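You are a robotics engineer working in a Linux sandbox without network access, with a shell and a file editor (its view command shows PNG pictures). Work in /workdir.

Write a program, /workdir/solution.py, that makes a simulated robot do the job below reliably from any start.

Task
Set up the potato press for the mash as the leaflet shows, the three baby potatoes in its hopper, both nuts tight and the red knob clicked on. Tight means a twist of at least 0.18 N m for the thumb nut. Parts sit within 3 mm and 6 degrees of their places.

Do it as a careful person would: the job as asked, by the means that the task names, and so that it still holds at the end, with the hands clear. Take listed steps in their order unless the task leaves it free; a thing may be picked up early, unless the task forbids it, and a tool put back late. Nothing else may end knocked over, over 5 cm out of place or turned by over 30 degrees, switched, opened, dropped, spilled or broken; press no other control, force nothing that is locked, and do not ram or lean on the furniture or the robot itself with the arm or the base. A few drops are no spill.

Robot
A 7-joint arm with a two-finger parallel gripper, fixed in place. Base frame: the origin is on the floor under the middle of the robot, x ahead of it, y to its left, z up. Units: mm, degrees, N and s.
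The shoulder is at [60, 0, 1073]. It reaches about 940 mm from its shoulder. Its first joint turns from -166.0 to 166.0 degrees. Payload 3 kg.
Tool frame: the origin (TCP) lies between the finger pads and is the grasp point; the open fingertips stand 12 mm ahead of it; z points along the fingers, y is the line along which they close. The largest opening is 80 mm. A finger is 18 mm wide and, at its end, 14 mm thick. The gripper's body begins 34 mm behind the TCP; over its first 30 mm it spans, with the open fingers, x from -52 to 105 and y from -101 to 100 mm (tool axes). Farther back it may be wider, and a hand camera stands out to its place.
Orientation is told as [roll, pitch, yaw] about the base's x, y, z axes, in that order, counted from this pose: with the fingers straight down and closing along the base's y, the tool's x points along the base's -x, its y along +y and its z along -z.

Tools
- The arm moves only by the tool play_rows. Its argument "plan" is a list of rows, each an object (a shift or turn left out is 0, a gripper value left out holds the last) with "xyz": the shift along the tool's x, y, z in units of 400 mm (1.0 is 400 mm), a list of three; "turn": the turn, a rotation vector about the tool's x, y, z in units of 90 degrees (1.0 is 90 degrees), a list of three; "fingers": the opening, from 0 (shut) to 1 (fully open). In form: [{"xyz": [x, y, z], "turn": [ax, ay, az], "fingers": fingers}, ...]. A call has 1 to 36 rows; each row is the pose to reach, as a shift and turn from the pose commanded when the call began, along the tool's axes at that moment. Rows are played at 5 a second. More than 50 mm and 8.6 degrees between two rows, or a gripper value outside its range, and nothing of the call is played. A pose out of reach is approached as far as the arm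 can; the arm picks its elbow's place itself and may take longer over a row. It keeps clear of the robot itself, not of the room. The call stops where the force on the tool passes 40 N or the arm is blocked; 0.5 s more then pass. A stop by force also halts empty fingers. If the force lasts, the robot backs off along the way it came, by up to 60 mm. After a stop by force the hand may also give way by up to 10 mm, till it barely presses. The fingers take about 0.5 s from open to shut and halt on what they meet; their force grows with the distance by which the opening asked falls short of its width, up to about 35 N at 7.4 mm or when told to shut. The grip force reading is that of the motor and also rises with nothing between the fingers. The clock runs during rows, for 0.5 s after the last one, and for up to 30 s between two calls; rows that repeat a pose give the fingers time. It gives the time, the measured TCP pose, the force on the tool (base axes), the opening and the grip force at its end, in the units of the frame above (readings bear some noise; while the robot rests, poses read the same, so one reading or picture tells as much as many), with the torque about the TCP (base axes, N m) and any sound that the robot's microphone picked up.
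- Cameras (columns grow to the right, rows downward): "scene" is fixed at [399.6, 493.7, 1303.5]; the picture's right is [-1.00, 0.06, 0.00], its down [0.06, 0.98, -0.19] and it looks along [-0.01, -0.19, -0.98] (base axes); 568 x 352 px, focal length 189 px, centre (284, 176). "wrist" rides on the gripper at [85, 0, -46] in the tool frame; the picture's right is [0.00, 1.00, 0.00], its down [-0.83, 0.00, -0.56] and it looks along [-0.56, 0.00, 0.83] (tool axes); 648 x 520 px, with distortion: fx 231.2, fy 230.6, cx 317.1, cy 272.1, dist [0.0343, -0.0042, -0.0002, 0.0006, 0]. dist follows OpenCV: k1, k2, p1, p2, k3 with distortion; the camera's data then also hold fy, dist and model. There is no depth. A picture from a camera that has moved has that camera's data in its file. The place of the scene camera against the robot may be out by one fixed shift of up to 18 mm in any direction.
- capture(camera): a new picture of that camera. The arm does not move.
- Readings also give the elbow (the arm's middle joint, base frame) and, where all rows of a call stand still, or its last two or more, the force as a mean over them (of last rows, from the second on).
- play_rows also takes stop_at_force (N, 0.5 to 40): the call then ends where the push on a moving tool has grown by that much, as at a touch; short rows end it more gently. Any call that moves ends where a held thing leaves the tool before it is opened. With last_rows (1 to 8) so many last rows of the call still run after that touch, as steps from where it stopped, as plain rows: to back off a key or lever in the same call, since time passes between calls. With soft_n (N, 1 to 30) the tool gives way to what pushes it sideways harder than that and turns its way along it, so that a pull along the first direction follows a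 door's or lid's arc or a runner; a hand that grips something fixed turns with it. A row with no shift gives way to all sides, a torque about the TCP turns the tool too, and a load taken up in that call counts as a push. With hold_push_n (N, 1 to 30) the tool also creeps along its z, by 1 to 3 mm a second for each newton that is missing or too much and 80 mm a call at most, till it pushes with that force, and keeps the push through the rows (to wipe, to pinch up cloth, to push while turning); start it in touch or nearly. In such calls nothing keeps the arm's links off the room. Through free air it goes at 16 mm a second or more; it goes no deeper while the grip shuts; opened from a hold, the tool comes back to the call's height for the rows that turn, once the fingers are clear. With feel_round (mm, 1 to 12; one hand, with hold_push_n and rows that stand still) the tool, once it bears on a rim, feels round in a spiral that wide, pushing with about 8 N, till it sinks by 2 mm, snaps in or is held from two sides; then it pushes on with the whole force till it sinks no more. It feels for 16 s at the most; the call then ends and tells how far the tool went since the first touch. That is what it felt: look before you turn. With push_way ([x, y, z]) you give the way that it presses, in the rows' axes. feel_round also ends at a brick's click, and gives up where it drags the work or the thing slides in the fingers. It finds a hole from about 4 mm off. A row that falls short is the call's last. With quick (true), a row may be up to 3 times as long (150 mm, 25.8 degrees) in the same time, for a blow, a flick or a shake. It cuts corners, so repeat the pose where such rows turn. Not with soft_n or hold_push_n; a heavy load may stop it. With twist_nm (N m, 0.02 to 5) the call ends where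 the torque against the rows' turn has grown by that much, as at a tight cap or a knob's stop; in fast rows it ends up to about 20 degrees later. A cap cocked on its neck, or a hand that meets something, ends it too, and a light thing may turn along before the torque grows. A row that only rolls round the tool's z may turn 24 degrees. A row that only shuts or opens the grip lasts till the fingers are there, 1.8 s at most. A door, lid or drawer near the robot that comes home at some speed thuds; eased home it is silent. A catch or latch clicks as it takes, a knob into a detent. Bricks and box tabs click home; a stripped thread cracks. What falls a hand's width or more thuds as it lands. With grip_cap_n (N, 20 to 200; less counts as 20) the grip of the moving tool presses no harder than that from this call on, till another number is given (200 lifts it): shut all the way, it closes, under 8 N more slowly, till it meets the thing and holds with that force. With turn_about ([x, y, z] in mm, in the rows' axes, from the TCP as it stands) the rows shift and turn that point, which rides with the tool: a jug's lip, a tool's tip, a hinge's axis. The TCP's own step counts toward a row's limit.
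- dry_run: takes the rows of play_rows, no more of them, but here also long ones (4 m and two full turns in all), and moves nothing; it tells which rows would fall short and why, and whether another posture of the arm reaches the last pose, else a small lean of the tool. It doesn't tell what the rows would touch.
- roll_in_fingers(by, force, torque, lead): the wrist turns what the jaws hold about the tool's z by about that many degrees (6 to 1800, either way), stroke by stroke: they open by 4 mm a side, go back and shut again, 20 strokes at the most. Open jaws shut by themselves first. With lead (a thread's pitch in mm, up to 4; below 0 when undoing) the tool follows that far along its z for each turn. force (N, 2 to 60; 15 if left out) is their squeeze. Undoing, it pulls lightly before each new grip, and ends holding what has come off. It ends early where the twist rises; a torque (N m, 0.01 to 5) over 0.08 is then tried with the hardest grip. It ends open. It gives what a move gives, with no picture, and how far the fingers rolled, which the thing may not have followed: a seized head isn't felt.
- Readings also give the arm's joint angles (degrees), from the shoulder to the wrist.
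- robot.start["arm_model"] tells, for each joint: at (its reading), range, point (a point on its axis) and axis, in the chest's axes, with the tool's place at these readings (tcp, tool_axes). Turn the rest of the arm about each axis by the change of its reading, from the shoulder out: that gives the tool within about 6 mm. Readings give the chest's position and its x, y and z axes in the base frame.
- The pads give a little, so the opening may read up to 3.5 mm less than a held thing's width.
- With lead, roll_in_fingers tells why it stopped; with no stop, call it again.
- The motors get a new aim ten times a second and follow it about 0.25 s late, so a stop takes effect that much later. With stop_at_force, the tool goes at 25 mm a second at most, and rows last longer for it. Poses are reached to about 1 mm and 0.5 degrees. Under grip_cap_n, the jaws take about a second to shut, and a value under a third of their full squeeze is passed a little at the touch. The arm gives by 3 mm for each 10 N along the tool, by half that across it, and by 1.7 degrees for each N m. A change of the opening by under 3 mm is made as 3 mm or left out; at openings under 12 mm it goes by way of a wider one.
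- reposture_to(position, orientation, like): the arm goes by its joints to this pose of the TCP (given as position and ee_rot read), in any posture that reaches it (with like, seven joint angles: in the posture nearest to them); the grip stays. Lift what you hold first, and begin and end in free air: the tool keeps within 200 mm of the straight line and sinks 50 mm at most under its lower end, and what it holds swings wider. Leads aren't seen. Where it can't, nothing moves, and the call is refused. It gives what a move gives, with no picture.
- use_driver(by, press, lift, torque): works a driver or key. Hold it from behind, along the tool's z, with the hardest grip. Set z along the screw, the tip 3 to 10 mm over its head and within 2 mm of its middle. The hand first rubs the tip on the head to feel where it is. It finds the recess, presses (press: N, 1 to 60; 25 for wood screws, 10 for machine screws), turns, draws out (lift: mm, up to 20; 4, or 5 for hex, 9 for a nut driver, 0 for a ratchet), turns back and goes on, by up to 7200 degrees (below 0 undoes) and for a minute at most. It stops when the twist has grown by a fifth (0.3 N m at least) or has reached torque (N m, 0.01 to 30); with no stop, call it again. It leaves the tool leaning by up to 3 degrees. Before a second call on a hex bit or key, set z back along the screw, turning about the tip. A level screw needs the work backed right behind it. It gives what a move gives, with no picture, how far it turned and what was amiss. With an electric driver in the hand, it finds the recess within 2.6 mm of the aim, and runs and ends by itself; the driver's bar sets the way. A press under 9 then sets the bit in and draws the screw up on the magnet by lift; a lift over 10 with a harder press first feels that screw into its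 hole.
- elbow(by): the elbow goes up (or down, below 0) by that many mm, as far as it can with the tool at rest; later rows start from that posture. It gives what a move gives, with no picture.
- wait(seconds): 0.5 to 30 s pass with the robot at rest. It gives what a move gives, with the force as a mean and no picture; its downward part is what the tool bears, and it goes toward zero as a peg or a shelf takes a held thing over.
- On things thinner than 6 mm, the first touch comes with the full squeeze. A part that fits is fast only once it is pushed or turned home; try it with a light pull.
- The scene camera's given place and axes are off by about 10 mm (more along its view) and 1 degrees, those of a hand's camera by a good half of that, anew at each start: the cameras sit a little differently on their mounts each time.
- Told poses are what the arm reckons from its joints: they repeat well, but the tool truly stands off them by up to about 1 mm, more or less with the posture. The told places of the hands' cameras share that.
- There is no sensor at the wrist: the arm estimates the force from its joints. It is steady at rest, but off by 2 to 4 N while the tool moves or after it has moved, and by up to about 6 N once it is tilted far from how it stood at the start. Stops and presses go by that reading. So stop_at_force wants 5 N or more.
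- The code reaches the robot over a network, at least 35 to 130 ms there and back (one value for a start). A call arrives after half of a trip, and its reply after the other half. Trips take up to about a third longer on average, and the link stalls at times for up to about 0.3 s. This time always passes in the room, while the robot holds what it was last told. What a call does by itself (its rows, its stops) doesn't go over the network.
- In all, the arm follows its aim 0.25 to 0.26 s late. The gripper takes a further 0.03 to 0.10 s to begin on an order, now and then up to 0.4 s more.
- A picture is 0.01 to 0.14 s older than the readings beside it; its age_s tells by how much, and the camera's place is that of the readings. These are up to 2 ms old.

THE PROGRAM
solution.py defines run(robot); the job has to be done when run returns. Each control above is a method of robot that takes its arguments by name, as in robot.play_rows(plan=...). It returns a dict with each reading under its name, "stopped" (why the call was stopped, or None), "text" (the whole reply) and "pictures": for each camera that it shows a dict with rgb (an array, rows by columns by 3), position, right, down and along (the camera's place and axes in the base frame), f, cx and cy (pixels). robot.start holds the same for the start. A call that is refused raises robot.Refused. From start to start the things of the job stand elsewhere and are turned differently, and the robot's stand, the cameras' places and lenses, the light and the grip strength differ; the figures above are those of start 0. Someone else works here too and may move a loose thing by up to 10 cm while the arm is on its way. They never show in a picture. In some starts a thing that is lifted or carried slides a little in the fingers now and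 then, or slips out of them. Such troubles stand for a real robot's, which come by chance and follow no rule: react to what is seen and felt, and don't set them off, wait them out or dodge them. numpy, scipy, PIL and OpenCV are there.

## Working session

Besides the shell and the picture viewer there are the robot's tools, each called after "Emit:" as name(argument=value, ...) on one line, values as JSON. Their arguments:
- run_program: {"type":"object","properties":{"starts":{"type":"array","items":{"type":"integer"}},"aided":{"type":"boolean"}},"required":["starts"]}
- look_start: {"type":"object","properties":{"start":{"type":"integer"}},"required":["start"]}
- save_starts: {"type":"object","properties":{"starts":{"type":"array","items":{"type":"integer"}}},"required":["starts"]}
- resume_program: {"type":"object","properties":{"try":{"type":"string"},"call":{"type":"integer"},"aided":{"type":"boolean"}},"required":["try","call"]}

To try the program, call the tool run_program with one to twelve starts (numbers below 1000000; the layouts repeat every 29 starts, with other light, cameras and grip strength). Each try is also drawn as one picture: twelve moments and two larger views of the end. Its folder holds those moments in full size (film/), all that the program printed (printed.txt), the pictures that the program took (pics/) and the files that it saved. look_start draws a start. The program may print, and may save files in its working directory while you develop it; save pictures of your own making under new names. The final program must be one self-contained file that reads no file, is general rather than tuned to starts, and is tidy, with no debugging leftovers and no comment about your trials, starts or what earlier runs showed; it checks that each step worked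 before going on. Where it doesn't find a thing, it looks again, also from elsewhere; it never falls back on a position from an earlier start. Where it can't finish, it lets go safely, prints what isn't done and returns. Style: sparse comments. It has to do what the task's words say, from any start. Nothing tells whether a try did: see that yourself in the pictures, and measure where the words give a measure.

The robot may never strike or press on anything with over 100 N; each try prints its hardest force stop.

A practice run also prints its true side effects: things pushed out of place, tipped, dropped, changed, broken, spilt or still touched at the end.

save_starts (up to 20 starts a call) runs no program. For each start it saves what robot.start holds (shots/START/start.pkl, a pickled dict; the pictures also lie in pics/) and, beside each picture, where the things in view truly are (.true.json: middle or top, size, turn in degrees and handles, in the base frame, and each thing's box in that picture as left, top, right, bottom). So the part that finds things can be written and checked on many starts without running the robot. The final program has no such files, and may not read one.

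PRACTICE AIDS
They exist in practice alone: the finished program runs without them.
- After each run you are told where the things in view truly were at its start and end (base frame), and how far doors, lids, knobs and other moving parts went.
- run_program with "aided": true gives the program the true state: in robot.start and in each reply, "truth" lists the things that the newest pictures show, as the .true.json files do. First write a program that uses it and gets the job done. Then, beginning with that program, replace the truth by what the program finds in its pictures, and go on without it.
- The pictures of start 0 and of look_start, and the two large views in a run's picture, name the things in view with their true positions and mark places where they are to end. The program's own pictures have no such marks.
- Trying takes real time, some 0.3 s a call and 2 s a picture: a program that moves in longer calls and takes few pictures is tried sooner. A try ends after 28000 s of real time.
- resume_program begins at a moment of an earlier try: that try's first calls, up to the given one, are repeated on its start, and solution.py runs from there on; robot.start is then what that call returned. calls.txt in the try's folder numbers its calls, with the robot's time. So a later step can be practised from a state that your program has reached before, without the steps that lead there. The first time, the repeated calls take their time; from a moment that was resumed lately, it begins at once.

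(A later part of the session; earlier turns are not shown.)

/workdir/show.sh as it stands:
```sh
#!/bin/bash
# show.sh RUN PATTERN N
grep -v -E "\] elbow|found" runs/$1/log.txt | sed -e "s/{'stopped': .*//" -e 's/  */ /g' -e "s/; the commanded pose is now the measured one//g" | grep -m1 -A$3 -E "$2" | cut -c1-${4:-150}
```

Emit:
run_program(starts=[215,223,224,225,226,227,228,229,230,231,232,233], aided=true)

```text
start 215: the program ran to its end; ended at 1090 s after 493 calls; force stops 0; side effects: none; picture: runs/040_start215/film.png
truly, at the start (base frame, mm): catch bowl middle [295.0, 784.0, 815.0], turned -45.0 degrees; black spacer middle [450.0, 366.0, 820.0], turned 6.0 degrees; black spacer middle [520.0, 299.0, 820.0], turned 149.0 degrees; hopper cradle middle [698.0, 395.0, 797.0], turned -45.0 degrees; steel hopper middle [405.0, 681.0, 829.0], turned -45.0 degrees; ricing disc middle [143.0, 684.0, 804.0], turned -128.0 degrees; boiled baby potato middle [236.0, 598.0, 806.0], turned -47.0 degrees; boiled baby potato middle [321.0, 605.0, 806.0], turned 23.0 degrees; boiled baby potato middle [317.0, 542.0, 806.0], turned 92.0 degrees; plunger middle [762.0, 246.0, 838.0], turned -45.0 degrees; cross bar middle [616.0, 326.0, 798.0], turned -45.0 degrees; guide bush middle [603.0, 243.0, 801.0], turned -45.0 degrees; thumb nut middle [873.0, 227.0, 787.0], turned -107.0 degrees; thumb nut middle [757.0, 98.0, 787.0], turned 150.0 degrees; palm knob middle [797.0, 147.0, 793.0], turned 128.0 degrees
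truly, at the end (base frame, mm): catch bowl middle [492.0, 494.0, 829.0], turned -58.0 degrees; black spacer middle [546.0, 440.0, 834.0], turned 3.0 degrees; black spacer middle [438.0, 547.0, 834.0], turned 176.0 degrees; hopper cradle middle [492.0, 493.0, 867.0], turned -45.0 degrees; steel hopper middle [492.0, 494.0, 901.0], turned -39.0 degrees; plunger middle [492.0, 494.0, 956.0], turned -10.0 degrees; cross bar middle [492.0, 494.0, 955.0], turned -44.0 degrees; guide bush middle [492.0, 494.0, 960.0], turned -78.0 degrees; thumb nut middle [438.0, 547.0, 968.0], turned -28.0 degrees; thumb nut middle [546.0, 440.0, 968.0], turned -146.0 degrees; palm knob middle [493.0, 495.0, 1005.0], turned 113.0 degrees; press stand middle [492.0, 494.0, 881.0], turned -44.0 degrees; long pastry board middle [493.0, 494.0, 786.0], turned -45.0 degrees; measuring jug middle [763.0, 574.0, 833.0], turned -20.0 degrees; press leaflet middle [560.0, 850.0, 913.0], turned -53.0 degrees

start 223: the program ran to its end; ended at 1116 s after 488 calls; force stops 0; side effects: none; picture: runs/040_start223/film.png
truly, at the start (base frame, mm): catch bowl middle [237.0, 740.0, 815.0], turned -59.0 degrees; black spacer middle [499.0, 218.0, 820.0], turned -40.0 degrees; black spacer middle [452.0, 231.0, 820.0], turned 52.0 degrees; hopper cradle middle [663.0, 289.0, 797.0], turned -45.0 degrees; steel hopper middle [370.0, 575.0, 829.0], turned -45.0 degrees; ricing disc middle [119.0, 585.0, 804.0], turned -55.0 degrees; boiled baby potato middle [201.0, 492.0, 806.0], turned -47.0 degrees; boiled baby potato middle [285.0, 499.0, 806.0], turned 23.0 degrees; boiled baby potato middle [282.0, 436.0, 806.0], turned 92.0 degrees; plunger middle [727.0, 140.0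, 838.0], turned -45.0 degrees; cross bar middle [580.0, 220.0, 798.0], turned -45.0 degrees; guide bush middle [728.0, 0.0, 790.0], turned -166.0 degrees; thumb nut middle [612.0, 92.0, 799.0], turned -45.0 degrees; thumb nut middle [655.0, 50.0, 799.0], turned -45.0 degrees; palm knob middle [800.0, 84.0, 793.0], turned 47.0 degrees; press stand middle [458.0, 388.0, 881.0], turned -45.0 degrees
truly, at the end (base frame, mm): catch bowl middle [458.0, 388.0, 829.0], turned -82.0 degrees; black spacer middle [512.0, 333.0, 834.0], turned 10.0 degrees; black spacer middle [405.0, 441.0, 834.0], turned 73.0 degrees; hopper cradle middle [458.0, 387.0, 867.0], turned -45.0 degrees; steel hopper middle [458.0, 388.0, 901.0], turned -50.0 degrees; plunger middle [457.0, 388.0, 956.0], turned -20.0 degrees; cross bar middle [458.0, 387.0, 955.0], turned -45.0 degrees; guide bush middle [457.0, 388.0, 961.0], turned -79.0 degrees; thumb nut middle [512.0, 334.0, 968.0], turned -5.0 degrees; thumb nut middle [404.0, 441.0, 968.0], turned 25.0 degrees; palm knob middle [455.0, 387.0, 1005.0], turned 22.0 degrees; press stand middle [458.0, 387.0, 881.0], turned -45.0 degrees; long pastry board middle [458.0, 388.0, 786.0], turned -45.0 degrees; measuring jug middle [728.0, 468.0, 833.0], turned -20.0 degrees; press leaflet middle [525.0, 748.0, 913.0], turned -42.0 degrees

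start 224: the program ran to its end; ended at 1093 s after 484 calls; force stops 0; side effects: none; picture: runs/040_start224/film.png
truly, at the start (base frame, mm): catch bowl middle [328.0, 740.0, 815.0], turned 142.0 degrees; black spacer middle [523.0, 313.0, 820.0], turned -1.0 degrees; black spacer middle [631.0, 246.0, 820.0], turned 157.0 degrees; hopper cradle middle [769.0, 324.0, 797.0], turned -45.0 degrees; steel hopper middle [476.0, 610.0, 829.0], turned -45.0 degrees; ricing disc middle [228.0, 634.0, 804.0], turned 7.0 degrees; boiled baby potato middle [307.0, 527.0, 806.0], turned -47.0 degrees; boiled baby potato middle [392.0, 534.0, 806.0], turned 23.0 degrees; boiled baby potato middle [388.0, 471.0, 806.0], turned 92.0 degrees; plunger middle [828.0, 28.0, 826.0], turned 52.0 degrees; cross bar middle [687.0, 255.0, 798.0], turned -45.0 degrees; guide bush middle [674.0, 172.0, 801.0], turned -45.0 degrees; thumb nut middle [584.0, 225.0, 799.0], turned 107.0 degrees; thumb nut middle [761.0, 85.0, 799.0], turned -45.0 degrees; palm knob middle [938.0, 128.0, 793.0], turned 131.0 degrees
truly, at the end (base frame, mm): catch bowl middle [564.0, 424.0, 829.0], turned 109.0 degrees; black spacer middle [617.0, 368.0, 834.0], turned 9.0 degrees; black spacer middle [511.0, 477.0, 834.0], turned -179.0 degrees; hopper cradle middle [564.0, 423.0, 867.0], turned -46.0 degrees; steel hopper middle [564.0, 423.0, 901.0], turned -50.0 degrees; plunger middle [563.0, 423.0, 956.0], turned 88.0 degrees; cross bar middle [564.0, 422.0, 955.0], turned -45.0 degrees; guide bush middle [564.0, 423.0, 960.0], turned -32.0 degrees; thumb nut middle [618.0, 368.0, 968.0], turned 148.0 degrees; thumb nut middle [511.0, 477.0, 968.0], turned 24.0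 degrees; palm knob middle [563.0, 423.0, 1005.0], turned 156.0 degrees; press stand middle [564.0, 422.0, 881.0], turned -45.0 degrees; long pastry board middle [564.0, 423.0, 786.0], turned -45.0 degrees; measuring jug middle [834.0, 503.0, 833.0], turned -20.0 degrees; press leaflet middle [614.0, 781.0, 913.0], turned -48.0 degrees

start 225: the program ran to its end; ended at 1210 s after 571 calls; force stops 0; side effects: none; picture: runs/040_start225/film.png
truly, at the start (base frame, mm): catch bowl middle [260.0, 748.0, 815.0], turned -45.0 degrees; black spacer middle [462.0, 282.0, 820.0], turned -87.0 degrees; black spacer middle [426.0, 315.0, 820.0], turned -48.0 degrees; hopper cradle middle [663.0, 359.0, 797.0], turned -45.0 degrees; steel hopper middle [370.0, 646.0, 829.0], turned -45.0 degrees; ricing disc middle [110.0, 669.0, 804.0], turned -7.0 degrees; boiled baby potato middle [201.0, 562.0, 806.0], turned -47.0 degrees; boiled baby potato middle [285.0, 570.0, 806.0], turned 23.0 degrees; boiled baby potato middle [281.0, 506.0, 806.0], turned 92.0 degrees; plunger middle [805.0, 137.0, 826.0], turned -178.0 degrees; cross bar middle [580.0, 291.0, 798.0], turned -45.0 degrees; guide bush middle [568.0, 207.0, 801.0], turned -45.0 degrees; thumb nut middle [721.0, 79.0, 787.0], turned -79.0 degrees; thumb nut middle [673.0, 50.0, 787.0], turned 49.0 degrees; palm knob middle [795.0, 280.0, 805.0], turned -45.0 degrees; press stand middle [458.0, 458.0, 881.0], turned -45.0 degrees
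truly, at the end (base frame, mm): catch bowl middle [459.0, 459.0, 829.0], turned -58.0 degrees; black spacer middle [404.0, 513.0, 834.0], turned -61.0 degrees; black spacer middle [512.0, 404.0, 834.0], turned -63.0 degrees; hopper cradle middle [459.0, 459.0, 867.0], turned -45.0 degrees; steel hopper middle [459.0, 458.0, 901.0], turned -51.0 degrees; plunger middle [459.0, 459.0, 956.0], turned -143.0 degrees; cross bar middle [458.0, 458.0, 955.0], turned -45.0 degrees; guide bush middle [459.0, 459.0, 960.0], turned -45.0 degrees; thumb nut middle [512.0, 404.0, 968.0], turned 46.0 degrees; thumb nut middle [404.0, 512.0, 968.0], turned 58.0 degrees; palm knob middle [459.0, 459.0, 1005.0], turned -13.0 degrees; press stand middle [458.0, 458.0, 881.0], turned -45.0 degrees; long pastry board middle [458.0, 458.0, 786.0], turned -45.0 degrees; measuring jug middle [728.0, 539.0, 833.0], turned -20.0 degrees

start 226: the program ran to its end; ended at 1073 s after 481 calls; force stops 0; side effects: none; picture: runs/040_start226/film.png
truly, at the start (base frame, mm): catch bowl middle [184.0, 802.0, 812.0], turned 32.0 degrees; black spacer middle [419.0, 282.0, 820.0], turned 137.0 degrees; black spacer middle [480.0, 248.0, 820.0], turned 168.0 degrees; hopper cradle middle [628.0, 324.0, 797.0], turned -45.0 degrees; steel hopper middle [334.0, 610.0, 829.0], turned -45.0 degrees; ricing disc middle [64.0, 650.0, 804.0], turned -70.0 degrees; boiled baby potato middle [166.0, 527.0, 806.0], turned -47.0 degrees; boiled baby potato middle [250.0, 534.0, 806.0], turned 23.0 degrees; boiled baby potato middle [246.0, 471.0, 806.0], turned 92.0 degrees; plunger middle [691.0, 176.0, 838.0], turned -45.0 degrees; cross bar middle [545.0, 255.0,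 798.0], turned -45.0 degrees; guide bush middle [448.0, 214.0, 801.0], turned -47.0 degrees; thumb nut middle [577.0, 128.0, 799.0], turned -45.0 degrees; thumb nut middle [702.0, 48.0, 787.0], turned 60.0 degrees; palm knob middle [800.0, 133.0, 793.0], turned -61.0 degrees; press stand middle [423.0, 423.0, 881.0], turned -45.0 degrees
truly, at the end (base frame, mm): catch bowl middle [423.0, 424.0, 829.0], turned -35.0 degrees; black spacer middle [476.0, 369.0, 834.0], turned 130.0 degrees; black spacer middle [369.0, 477.0, 834.0], turned -167.0 degrees; hopper cradle middle [423.0, 424.0, 867.0], turned -45.0 degrees; steel hopper middle [423.0, 423.0, 901.0], turned -50.0 degrees; plunger middle [423.0, 424.0, 956.0], turned -11.0 degrees; cross bar middle [423.0, 423.0, 955.0], turned -45.0 degrees; guide bush middle [423.0, 424.0, 960.0], turned -45.0 degrees; thumb nut middle [369.0, 477.0, 968.0], turned 33.0 degrees; thumb nut middle [476.0, 369.0, 968.0], turned 129.0 degrees; palm knob middle [423.0, 424.0, 1005.0], turned -26.0 degrees; press stand middle [423.0, 423.0, 881.0], turned -45.0 degrees; long pastry board middle [423.0, 423.0, 786.0], turned -45.0 degrees; measuring jug middle [692.0, 504.0, 833.0], turned -20.0 degrees

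start 227: the program ran to its end; ended at 1146 s after 512 calls; force stops 0; side effects: none; picture: runs/040_start227/film.png
truly, at the start (base frame, mm): catch bowl middle [172.0, 755.0, 815.0], turned 112.0 degrees; black spacer middle [445.0, 270.0, 820.0], turned -105.0 degrees; black spacer middle [490.0, 214.0, 820.0], turned -45.0 degrees; hopper cradle middle [628.0, 324.0, 797.0], turned -45.0 degrees; steel hopper middle [334.0, 610.0, 829.0], turned -45.0 degrees; ricing disc middle [68.0, 641.0, 804.0], turned 115.0 degrees; boiled baby potato middle [166.0, 527.0, 806.0], turned -47.0 degrees; boiled baby potato middle [250.0, 534.0, 806.0], turned 23.0 degrees; boiled baby potato middle [246.0, 471.0, 806.0], turned 92.0 degrees; plunger middle [691.0, 176.0, 838.0], turned -45.0 degrees; cross bar middle [545.0, 255.0, 798.0], turned -45.0 degrees; guide bush middle [532.0, 172.0, 801.0], turned -45.0 degrees; thumb nut middle [703.0, 41.0, 787.0], turned 96.0 degrees; thumb nut middle [619.0, 85.0, 799.0], turned -45.0 degrees; palm knob middle [779.0, 119.0, 793.0], turned -14.0 degrees; press stand middle [423.0, 423.0, 881.0], turned -45.0 degrees
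truly, at the end (base frame, mm): catch bowl middle [423.0, 424.0, 829.0], turned 85.0 degrees; black spacer middle [476.0, 369.0, 834.0], turned -101.0 degrees; black spacer middle [369.0, 476.0, 834.0], turned -19.0 degrees; hopper cradle middle [423.0, 424.0, 867.0], turned 135.0 degrees; steel hopper middle [423.0, 423.0, 901.0], turned -41.0 degrees; plunger middle [423.0, 424.0, 956.0], turned -10.0 degrees; cross bar middle [423.0, 423.0, 955.0], turned -45.0 degrees; guide bush middle [423.0, 424.0, 960.0], turned -75.0 degrees; thumb nut middle [476.0, 369.0, 968.0], turned 163.0 degrees; thumb nut middle [369.0, 477.0, 968.0], turned 33.0 degrees; palm knob middle [423.0, 424.0, 1005.0], turned 81.0 degrees; press stand middle [423.0, 423.0, 881.0], turned -45.0 degrees; long pastry board middle [423.0, 423.0, 786.0], turned -45.0 degrees; measuring jug middle [692.0, 504.0, 833.0], turned -20.0 degrees; press leaflet middle [468.0, 791.0, 913.0], turned -52.0 degrees

start 228: the program ran to its end; ended at 1109 s after 519 calls; force stops 0; side effects: none; picture: runs/040_start228/film.png
truly, at the start (base frame, mm): catch bowl middle [296.0, 713.0, 815.0], turned -45.0 degrees; black spacer middle [853.0, 231.0, 820.0], turned 21.0 degrees; black spacer middle [465.0, 299.0, 820.0], turned -84.0 degrees; hopper cradle middle [699.0, 324.0, 797.0], turned -45.0 degrees; steel hopper middle [405.0, 610.0, 829.0], turned -45.0 degrees; ricing disc middle [166.0, 624.0, 804.0], turned -139.0 degrees; boiled baby potato middle [237.0, 527.0, 806.0], turned -47.0 degrees; boiled baby potato middle [321.0, 534.0, 806.0], turned 23.0 degrees; boiled baby potato middle [317.0, 471.0, 806.0], turned 92.0 degrees; plunger middle [762.0, 175.0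, 838.0], turned -45.0 degrees; cross bar middle [616.0, 255.0, 798.0], turned -45.0 degrees; thumb nut middle [630.0, 435.0, 799.0], turned -131.0 degrees; thumb nut middle [690.0, 85.0, 799.0], turned -45.0 degrees; palm knob middle [750.0, 57.0, 799.0], turned 31.0 degrees; press stand middle [494.0, 423.0, 881.0], turned -45.0 degrees; long pastry board middle [494.0, 423.0, 786.0], turned -45.0 degrees
truly, at the end (base frame, mm): catch bowl middle [495.0, 423.0, 829.0], turned -59.0 degrees; black spacer middle [441.0, 476.0, 834.0], turned -124.0 degrees; black spacer middle [548.0, 369.0, 834.0], turned -80.0 degrees; hopper cradle middle [495.0, 423.0, 867.0], turned -45.0 degrees; steel hopper middle [495.0, 423.0, 901.0], turned -49.0 degrees; plunger middle [495.0, 424.0, 956.0], turned -21.0 degrees; cross bar middle [494.0, 423.0, 955.0], turned -45.0 degrees; guide bush middle [495.0, 424.0, 960.0], turned -78.0 degrees; thumb nut middle [548.0, 369.0, 968.0], turned -102.0 degrees; thumb nut middle [441.0, 477.0, 968.0], turned 50.0 degrees; palm knob middle [495.0, 424.0, 1005.0], turned -16.0 degrees; press stand middle [494.0, 423.0, 881.0], turned -45.0 degrees; long pastry board middle [494.0, 423.0, 786.0], turned -45.0 degrees; measuring jug middle [763.0, 503.0, 833.0], turned -20.0 degrees

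start 229: the program ran to its end; ended at 1089 s after 509 calls; force stops 0; side effects: none; picture: runs/040_start229/film.png
truly, at the start (base frame, mm): catch bowl middle [761.0, 292.0, 815.0], turned -70.0 degrees; black spacer middle [607.0, -156.0, 820.0], turned -83.0 degrees; black spacer middle [598.0, -295.0, 820.0], turned -90.0 degrees; hopper cradle middle [773.0, -315.0, 797.0], turned -90.0 degrees; steel hopper middle [768.0, 95.0, 829.0], turned -90.0 degrees; ricing disc middle [611.0, 331.0, 802.0], turned -5.0 degrees; boiled baby potato middle [590.0, 155.0, 806.0], turned -92.0 degrees; boiled baby potato middle [655.0, 101.0, 806.0], turned -22.0 degrees; boiled baby potato middle [607.0, 59.0, 806.0], turned 47.0 degrees; plunger middle [728.0, -572.0, 826.0], turned 46.0 degrees; cross bar middle [666.0, -305.0, 798.0], turned -90.0 degrees; guide bush middle [598.0, -355.0, 801.0], turned -90.0 degrees; thumb nut middle [634.0, -544.0, 787.0], turned -88.0 degrees; thumb nut middle [556.0, -208.0, 799.0], turned -118.0 degrees; palm knob middle [810.0, -465.0, 805.0], turned -90.0 degrees; press stand middle [698.0, -100.0, 881.0], turned -90.0 degrees
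truly, at the end (base frame, mm): catch bowl middle [697.0, -100.0, 829.0], turned -104.0 degrees; black spacer middle [696.0, -176.0, 834.0], turned -83.0 degrees; black spacer middle [697.0, -24.0, 834.0], turned -70.0 degrees; hopper cradle middle [697.0, -100.0, 867.0], turned 90.0 degrees; steel hopper middle [697.0, -101.0, 901.0], turned -102.0 degrees; plunger middle [697.0, -101.0, 956.0], turned 76.0 degrees; cross bar middle [697.0, -100.0, 955.0], turned -90.0 degrees; guide bush middle [697.0, -101.0, 960.0], turned -91.0 degrees; thumb nut middle [698.0, -24.0, 968.0], turned -97.0 degrees; thumb nut middle [697.0, -176.0, 968.0], turned -82.0 degrees; palm knob middle [697.0, -101.0, 1005.0], turned -71.0 degrees; press stand middle [697.0, -100.0, 881.0], turned -90.0 degrees; long pastry board middle [698.0, -100.0, 786.0], turned -90.0 degrees; measuring jug middle [946.0, -234.0, 833.0], turned -65.0 degrees

start 230: the program ran to its end; ended at 1138 s after 495 calls; force stops 1, the hardest at 40 N; side effects: none; picture: runs/040_start230/film.png
truly, at the start (base frame, mm): catch bowl middle [295.0, 784.0, 815.0], turned -45.0 degrees; black spacer middle [548.0, 312.0, 820.0], turned -121.0 degrees; black spacer middle [452.0, 332.0, 820.0], turned 138.0 degrees; hopper cradle middle [698.0, 395.0, 797.0], turned -45.0 degrees; steel hopper middle [405.0, 681.0, 829.0], turned -45.0 degrees; ricing disc middle [121.0, 722.0, 803.0], turned -112.0 degrees; boiled baby potato middle [236.0, 598.0, 806.0], turned -47.0 degrees; boiled baby potato middle [321.0, 605.0, 806.0], turned 23.0 degrees; boiled baby potato middle [317.0, 542.0, 806.0], turned 92.0 degrees; plunger middle [762.0, 246.0, 838.0], turned -45.0 degrees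; cross bar middle [616.0, 326.0, 798.0], turned -45.0 degrees; guide bush middle [603.0, 243.0, 801.0], turned -45.0 degrees; thumb nut middle [731.0, 91.0, 787.0], turned -22.0 degrees; thumb nut middle [798.0, 164.0, 787.0], turned 112.0 degrees; palm knob middle [831.0, 315.0, 805.0], turned -45.0 degrees; press stand middle [493.0, 494.0, 881.0], turned -45.0 degrees
truly, at the end (base frame, mm): catch bowl middle [494.0, 496.0, 829.0], turned -59.0 degrees; black spacer middle [548.0, 441.0, 834.0], turned -105.0 degrees; black spacer middle [440.0, 547.0, 834.0], turned 149.0 degrees; hopper cradle middle [494.0, 494.0, 867.0], turned -45.0 degrees; steel hopper middle [494.0, 494.0, 901.0], turned -41.0 degrees; plunger middle [495.0, 494.0, 956.0], turned -21.0 degrees; cross bar middle [494.0, 494.0, 955.0], turned -45.0 degrees; guide bush middle [495.0, 494.0, 960.0], turned -15.0 degrees; thumb nut middle [548.0, 440.0, 968.0], turned -20.0 degrees; thumb nut middle [440.0, 547.0, 968.0], turned 116.0 degrees; palm knob middle [495.0, 495.0, 1005.0], turned -10.0 degrees; press stand middle [494.0, 494.0, 881.0], turned -45.0 degrees; long pastry board middle [494.0, 494.0, 786.0], turned -45.0 degrees; measuring jug middle [763.0, 574.0, 833.0], turned -20.0 degrees

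start 231: the program ran to its end; ended at 1110 s after 503 calls; force stops 0; side effects: none; picture: runs/040_start231/film.png
truly, at the start (base frame, mm): catch bowl middle [301.0, 801.0, 815.0], turned -167.0 degrees; black spacer middle [504.0, 286.0, 820.0], turned -74.0 degrees; black spacer middle [674.0, 467.0, 820.0], turned -105.0 degrees; hopper cradle middle [734.0, 359.0, 797.0], turned -45.0 degrees; steel hopper middle [441.0, 646.0, 829.0], turned -45.0 degrees; ricing disc middle [218.0, 656.0, 804.0], turned -45.0 degrees; boiled baby potato middle [272.0, 562.0, 806.0], turned -47.0 degrees; boiled baby potato middle [356.0, 569.0, 806.0], turned 23.0 degrees; boiled baby potato middle [352.0, 506.0, 806.0], turned 92.0 degrees; plunger middle [798.0, 211.0, 838.0], turned -45.0 degrees; cross bar middle [651.0, 291.0, 798.0], turned -45.0 degrees; guide bush middle [639.0, 207.0, 801.0], turned -45.0 degrees; thumb nut middle [761.0, 75.0, 787.0], turned 4.0 degrees; thumb nut middle [829.0, 98.0, 787.0], turned -180.0 degrees; palm knob middle [866.0, 279.0, 805.0], turned -45.0 degrees
truly, at the end (base frame, mm): catch bowl middle [529.0, 459.0, 829.0], turned 169.0 degrees; black spacer middle [583.0, 404.0, 834.0], turned -69.0 degrees; black spacer middle [475.0, 513.0, 834.0], turned -79.0 degrees; hopper cradle middle [529.0, 458.0, 867.0], turned -45.0 degrees; steel hopper middle [530.0, 458.0, 901.0], turned -41.0 degrees; plunger middle [528.0, 458.0, 956.0], turned -20.0 degrees; cross bar middle [529.0, 458.0, 955.0], turned -45.0 degrees; guide bush middle [529.0, 458.0, 960.0], turned -1.0 degrees; thumb nut middle [475.0, 512.0, 968.0], turned -5.0 degrees; thumb nut middle [583.0, 404.0, 968.0], turned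 -114.0 degrees; palm knob middle [528.0, 459.0, 1005.0], turned -20.0 degrees; press stand middle [529.0, 458.0, 881.0], turned -45.0 degrees; long pastry board middle [529.0, 458.0, 786.0], turned -45.0 degrees; measuring jug middle [799.0, 539.0, 833.0], turned -20.0 degrees; press leaflet middle [601.0, 814.0, 913.0], turned -48.0 degrees

start 232: the program ran to its end; ended at 1214 s after 594 calls; force stops 0; side effects: none; picture: runs/040_start232/film.png
truly, at the start (base frame, mm): catch bowl middle [366.0, 713.0, 815.0], turned -45.0 degrees; black spacer middle [593.0, 253.0, 820.0], turned -45.0 degrees; black spacer middle [574.0, 219.0, 820.0], turned -150.0 degrees; hopper cradle middle [769.0, 324.0, 797.0], turned -45.0 degrees; steel hopper middle [476.0, 610.0, 829.0], turned -45.0 degrees; ricing disc middle [217.0, 674.0, 804.0], turned 2.0 degrees; boiled baby potato middle [307.0, 527.0, 806.0], turned -47.0 degrees; boiled baby potato middle [392.0, 534.0, 806.0], turned 23.0 degrees; boiled baby potato middle [388.0, 471.0, 806.0], turned 92.0 degrees; plunger middle [833.0, 175.0, 838.0], turned -45.0 degrees; cross bar middle [687.0, 255.0, 798.0], turned -45.0 degrees; guide bush middle [706.0, 439.0, 801.0], turned -69.0 degrees; thumb nut middle [718.0, 127.0, 799.0], turned -45.0 degrees; thumb nut middle [817.0, 45.0, 787.0], turned -96.0 degrees; palm knob middle [902.0, 244.0, 805.0], turned -45.0 degrees; press stand middle [564.0, 423.0, 881.0], turned -45.0 degrees
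truly, at the end (base frame, mm): catch bowl middle [564.0, 422.0, 829.0], turned -70.0 degrees; black spacer middle [618.0, 368.0, 834.0], turned -30.0 degrees; black spacer middle [510.0, 477.0, 834.0], turned -131.0 degrees; hopper cradle middle [565.0, 423.0, 867.0], turned -45.0 degrees; steel hopper middle [565.0, 422.0, 901.0], turned -50.0 degrees; ricing disc middle [566.0, 422.0, 887.0], turned -46.0 degrees; plunger middle [564.0, 422.0, 956.0], turned 9.0 degrees; cross bar middle [564.0, 422.0, 955.0], turned -45.0 degrees; thumb nut middle [618.0, 368.0, 968.0], turned 0.0 degrees; thumb nut middle [511.0, 476.0, 968.0], turned -110.0 degrees; palm knob middle [564.0, 422.0, 1005.0], turned -31.0 degrees; press stand middle [564.0, 422.0, 881.0], turned -45.0 degrees; long pastry board middle [564.0, 423.0, 786.0], turned -45.0 degrees; measuring jug middle [834.0, 503.0, 833.0], turned -20.0 degrees

start 233: the program ran to its end; ended at 1246 s after 558 calls; force stops 0; side effects: none; picture: runs/040_start233/film.png
truly, at the start (base frame, mm): catch bowl middle [224.0, 711.0, 815.0], turned -118.0 degrees; black spacer middle [451.0, 263.0, 820.0], turned 128.0 degrees; black spacer middle [438.0, 205.0, 820.0], turned -96.0 degrees; hopper cradle middle [663.0, 288.0, 797.0], turned -45.0 degrees; steel hopper middle [370.0, 575.0, 829.0], turned -45.0 degrees; ricing disc middle [97.0, 593.0, 804.0], turned -161.0 degrees; boiled baby potato middle [201.0, 491.0, 806.0], turned -47.0 degrees; boiled baby potato middle [286.0, 499.0, 806.0], turned 23.0 degrees; boiled baby potato middle [282.0, 436.0, 806.0], turned 92.0 degrees; plunger middle [827.0, 82.0, 826.0], turned -51.0 degrees; cross bar middle [581.0, 220.0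, 798.0], turned -45.0 degrees; guide bush middle [568.0, 136.0, 801.0], turned -45.0 degrees; thumb nut middle [612.0, 92.0, 799.0], turned -45.0 degrees; thumb nut middle [711.0, -16.0, 787.0], turned 38.0 degrees; palm knob middle [795.0, 209.0, 805.0], turned -45.0 degrees; press stand middle [458.0, 387.0, 881.0], turned -45.0 degrees
truly, at the end (base frame, mm): catch bowl middle [460.0, 387.0, 829.0], turned -144.0 degrees; black spacer middle [511.0, 334.0, 834.0], turned 130.0 degrees; hopper cradle middle [458.0, 387.0, 867.0], turned -45.0 degrees; steel hopper middle [458.0, 386.0, 901.0], turned -52.0 degrees; plunger middle [459.0, 388.0, 955.0], turned -22.0 degrees; cross bar middle [458.0, 387.0, 955.0], turned -45.0 degrees; guide bush middle [459.0, 388.0, 962.0], turned -57.0 degrees; thumb nut middle [405.0, 441.0, 968.0], turned 23.0 degrees; thumb nut middle [512.0, 334.0, 968.0], turned 101.0 degrees; palm knob middle [461.0, 390.0, 1004.0], turned 4.0 degrees; press stand middle [458.0, 387.0, 881.0], turned -45.0 degrees; long pastry board middle [458.0, 388.0, 786.0], turned -45.0 degrees; measuring jug middle [728.0, 468.0, 833.0], turned -20.0 degrees
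```

```bash
cd /workdir && grep -h -B2 -A2 "FORCE STOP" runs/040_start230/log.txt | sed 's/  */ /g' | cut -c1-230; echo; ./show.sh 040_start232 "===== bush" 9 130; echo; for r in 040_start233 040_start223 039_start200; do grep -E "potato in hopper|\] plunger" runs/$r/log.txt | tail -7 | sed 's/  */ /g' | cut -c1-100; grep -E "\] seat" runs/$r/log.txt | tail -4 | sed 's/  */ /g'; echo; done; grep -h MISHAP runs/040_*/log.txt | cut -c1-70
```

```text
[20] pick [167. -90. 27.9] lean 0.0 cost 2.2
[21] relook 55 [-0.4 0.4 0. ] ERR [ 0.6 -0.2 -0.2] t0
[21] FORCE STOP 137.8 [548.5, 312.8, 842.2] [-0.2, -0.2, 80.1] [48.3, 26.3, -15.4, 120.8, 12.2, 33.9, -55.8] [-1.3, -1.9, 3.1] stopped in row 1: the force on the tool passed its limit at 40 N (the readings are from after the stop)
[21] closed 19.8 37.6 [-0.7 -0.9 -2. ]
[22] gripped 60 ERR [ 1.1 0.5 -0.2] t0

[99] ===== bush t 690.6
[99] pick [-319.1 -58.9 9.3] lean 0.0 cost 0.0
[100] relook 57 [-0.6 -0.3 0.2] ERR [-0.5 0.9 -1. ] t0
[100] closed 28.3 31.8 [ 0. 0.3 -0.3]
[101] gripped 35 5 ERR [-0.6 0.8 -0.9] t0
[102] in hand 61 [102] 63 [102] 64 [102] [-0.2 -0. 0.1] [ 0. -0.1 -0. ] 28.3 [102] ERR [-0.5 1. 0.8] t0
[102] down 0.1 
[102] down 0.1 
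[103] in hand 54 [103] 54 [103] 54 [103] [ 0. -0. 0.2] [-0. 0.2 0. ] 28.3 [103] ERR [-0.4 1. 0.7] t0
[104] seat 74 [0.2 0.5 0.1] 0.0 true [-0.8 0.9 -0.4] t0

[69] potato in hopper 42 [-18.5 -9.8 101.4] ERR [-2.3 -2. -1.8] t35
[71] potato in hopper 62 [ -5.4 19.2 101.4] ERR [-0.1 -2.4 -0.8] t70
[71] potato in hopper 40 [ 23.8 0.3 101.4] ERR [-3.4 -3.4 -1.8] t35
[71] potato in hopper 49 [-19.4 -10.1 101.4] ERR [-1.5 -2.5 -1.8] t35
[76] plunger 60 [ -0.9 6.9 208.1] 4.9 ERR [ 0.5 -0.2 0.4] t5
[84] plunger 43 [ -1. 6.5 207. ] 4.3 ERR [ 0.5 -0.7 1.5] t5
[109] plunger 54 [ 0.2 3. 209. ] 1.8 ERR [-0.6 -1.1 -0.4] t4
[89] seat 84 [0.4 1.4 0.2] 0.2 true [ 0.4 -0.1 0.8] t4
[94] seat 64 [-0.5 0. -0.1] 0.0 true [-0.4 -0.3 -0.4] t0
[107] seat 53 [-0.3 0.1 -0.3] 0.1 true [-0.3 -0.6 -0.4] t0
[113] seat 86 [-0.3 0.6 0.2] 0.2 true [-0.2 -0.4 0.4] t3

[57] potato in hopper 42 [-10.9 18.5 101.4] ERR [-1.3 -0.5 -0.8] t35
[59] potato in hopper 55 [ 24.1 -6.5 101.4] ERR [ 0.7 2.9 -0.7] t35
[59] potato in hopper 48 [-11.9 -18.5 101.4] ERR [-3.4 0.9 0.2] t70
[59] potato in hopper 43 [-10.2 19.2 101.4] ERR [-2.3 -0.6 -0.8] t35
[64] plunger 59 [ -2. -3.6 208.4] 2.6 ERR [-0.9 1.1 2.2] t3
[72] plunger 46 [ -2. -3.8 207.9] 2.7 ERR [-0.9 1.1 2.7] t3
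[89] plunger 55 [ -1.4 -2.6 208.9] 2.5 ERR [-1.1 1.2 1.6] t3
[77] seat 77 [0.6 0.9 0.3] 0.1 true [0.1 2. 1.8] t2
[82] seat 66 [ 0.4 -0.4 -0. ] 0.0 true [-0.6 0.9 0.6] t0
[87] seat 53 [ 0.1 -0.1 -0.1] 0.0 true [-0.4 1.3 0.6] t0
[93] seat 87 [-1.9 -1.6 0.1] 0.4 true [-2.4 -1.7 1.4] t3

[64] potato in hopper 52 [ 17.7 -5. 101.4] ERR [ 0.6 -6.7 -1.5] t35
[64] potato in hopper 39 [-14.9 -19. 101.4] ERR [-0.4 -3.3 -1.5] t35
[69] plunger 62 8 [ -2. 3. 209.1] 3.2 ERR [ 0. 0.3 -0.3] t3
[77] plunger 46 40 [ -2.2 3.2 208.1] 2.9 ERR [-0.2 0.2 0.7] t3
[85] plunger 48 40 [ -2.2 3.3 208.1] 3.0 ERR [-0.3 0.1 0.7] t3
[102] plunger 39 40 [ 0.2 -14.4 204.9] 7.3 ERR [ 8.8 -0.3 3.6] t3
[114] plunger 49 40 [ 0.4 2.7 208.3] 3.4 ERR [0.3 0. 0.5] t3
[90] seat 82 [ 1.4 -0. 0.3] 0.0 true [ 0.6 -0.6 1. ] t2
[95] seat 59 [-0.3 -0.4 -0.1] 0.0 true [-0.8 -0.5 -0.1] t0
[100] seat 58 [-0.3 -0.4 -0.2] 0.1 true [-0.4 -0.6 -0.1] t0
[118] seat 89 [0.1 0.9 0.4] 0.3 true [-0.4 -0.2 0.9] t3

[14] MISHAP the bowl is not there at [-387.9   27.3  105.4] {'stopped'
[37] MISHAP the cradle is held the wrong way at [-15.7 -43.8 201.5] {'
[98] MISHAP the knob is not there at [365.  111.5  80.3] {'stopped': N
[34] MISHAP the cradle is not there at [198.7  29.4  79.9] {'stopped':
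[54] MISHAP the plunger is not there at [365.2  14.9 138.5] {'stopped'
[78] MISHAP the hand met something on its way to the nut at [ 436.1 -1
[18] MISHAP the bowl is not there at [-337.8   -2.6  105.4] {'stopped'
[38] MISHAP stopped in row 4: the held thing left the tool; the comman
[52] MISHAP stopped in row 5: the held thing left the tool; the comman
[59] MISHAP the hand met something on its way to the cradle at [232.3 
[25] MISHAP stopped in row 5: the held thing left the tool; the comman
[97] MISHAP stopped in row 5: the held thing left the tool; the comman
```

```bash
cd /workdir && python3 final.py && python3 -c "import solution" && cp solution.py sol_041.py && grep -n "#" solution.py | cut -c1-140
```

```text
unused global _
1635 lines
85:# ---------------------------------------------------------------- shapes of the parts
184:# Sizes in mm. Heights on the stand count from the board.
213:# Lowest and highest tones (see `tones`), counted from those of the wooden board.
226:# How many there are of each part, in the order of searching, and the least match that counts as seeing it.
264:# ---------------------------------------------------------------- pictures
480:# ---------------------------------------------------------------- finding things
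638:# ---------------------------------------------------------------- the arm
764:# ---------------------------------------------------------------- grasps and clearance
852:        # Keep out of the strip behind the board, where the leaflet and the kitchenware stand.
940:# ---------------------------------------------------------------- looking, taking and putting down
1331:# ---------------------------------------------------------------- the job
1347:            # They go a third of the way round from each other, or the plunger would tip over on them.
1545:        # A weak grip rides over the knurl before that, and then the peaks of the twist count.
1616:            # A fastener that has taken hold cannot be fetched again.
```

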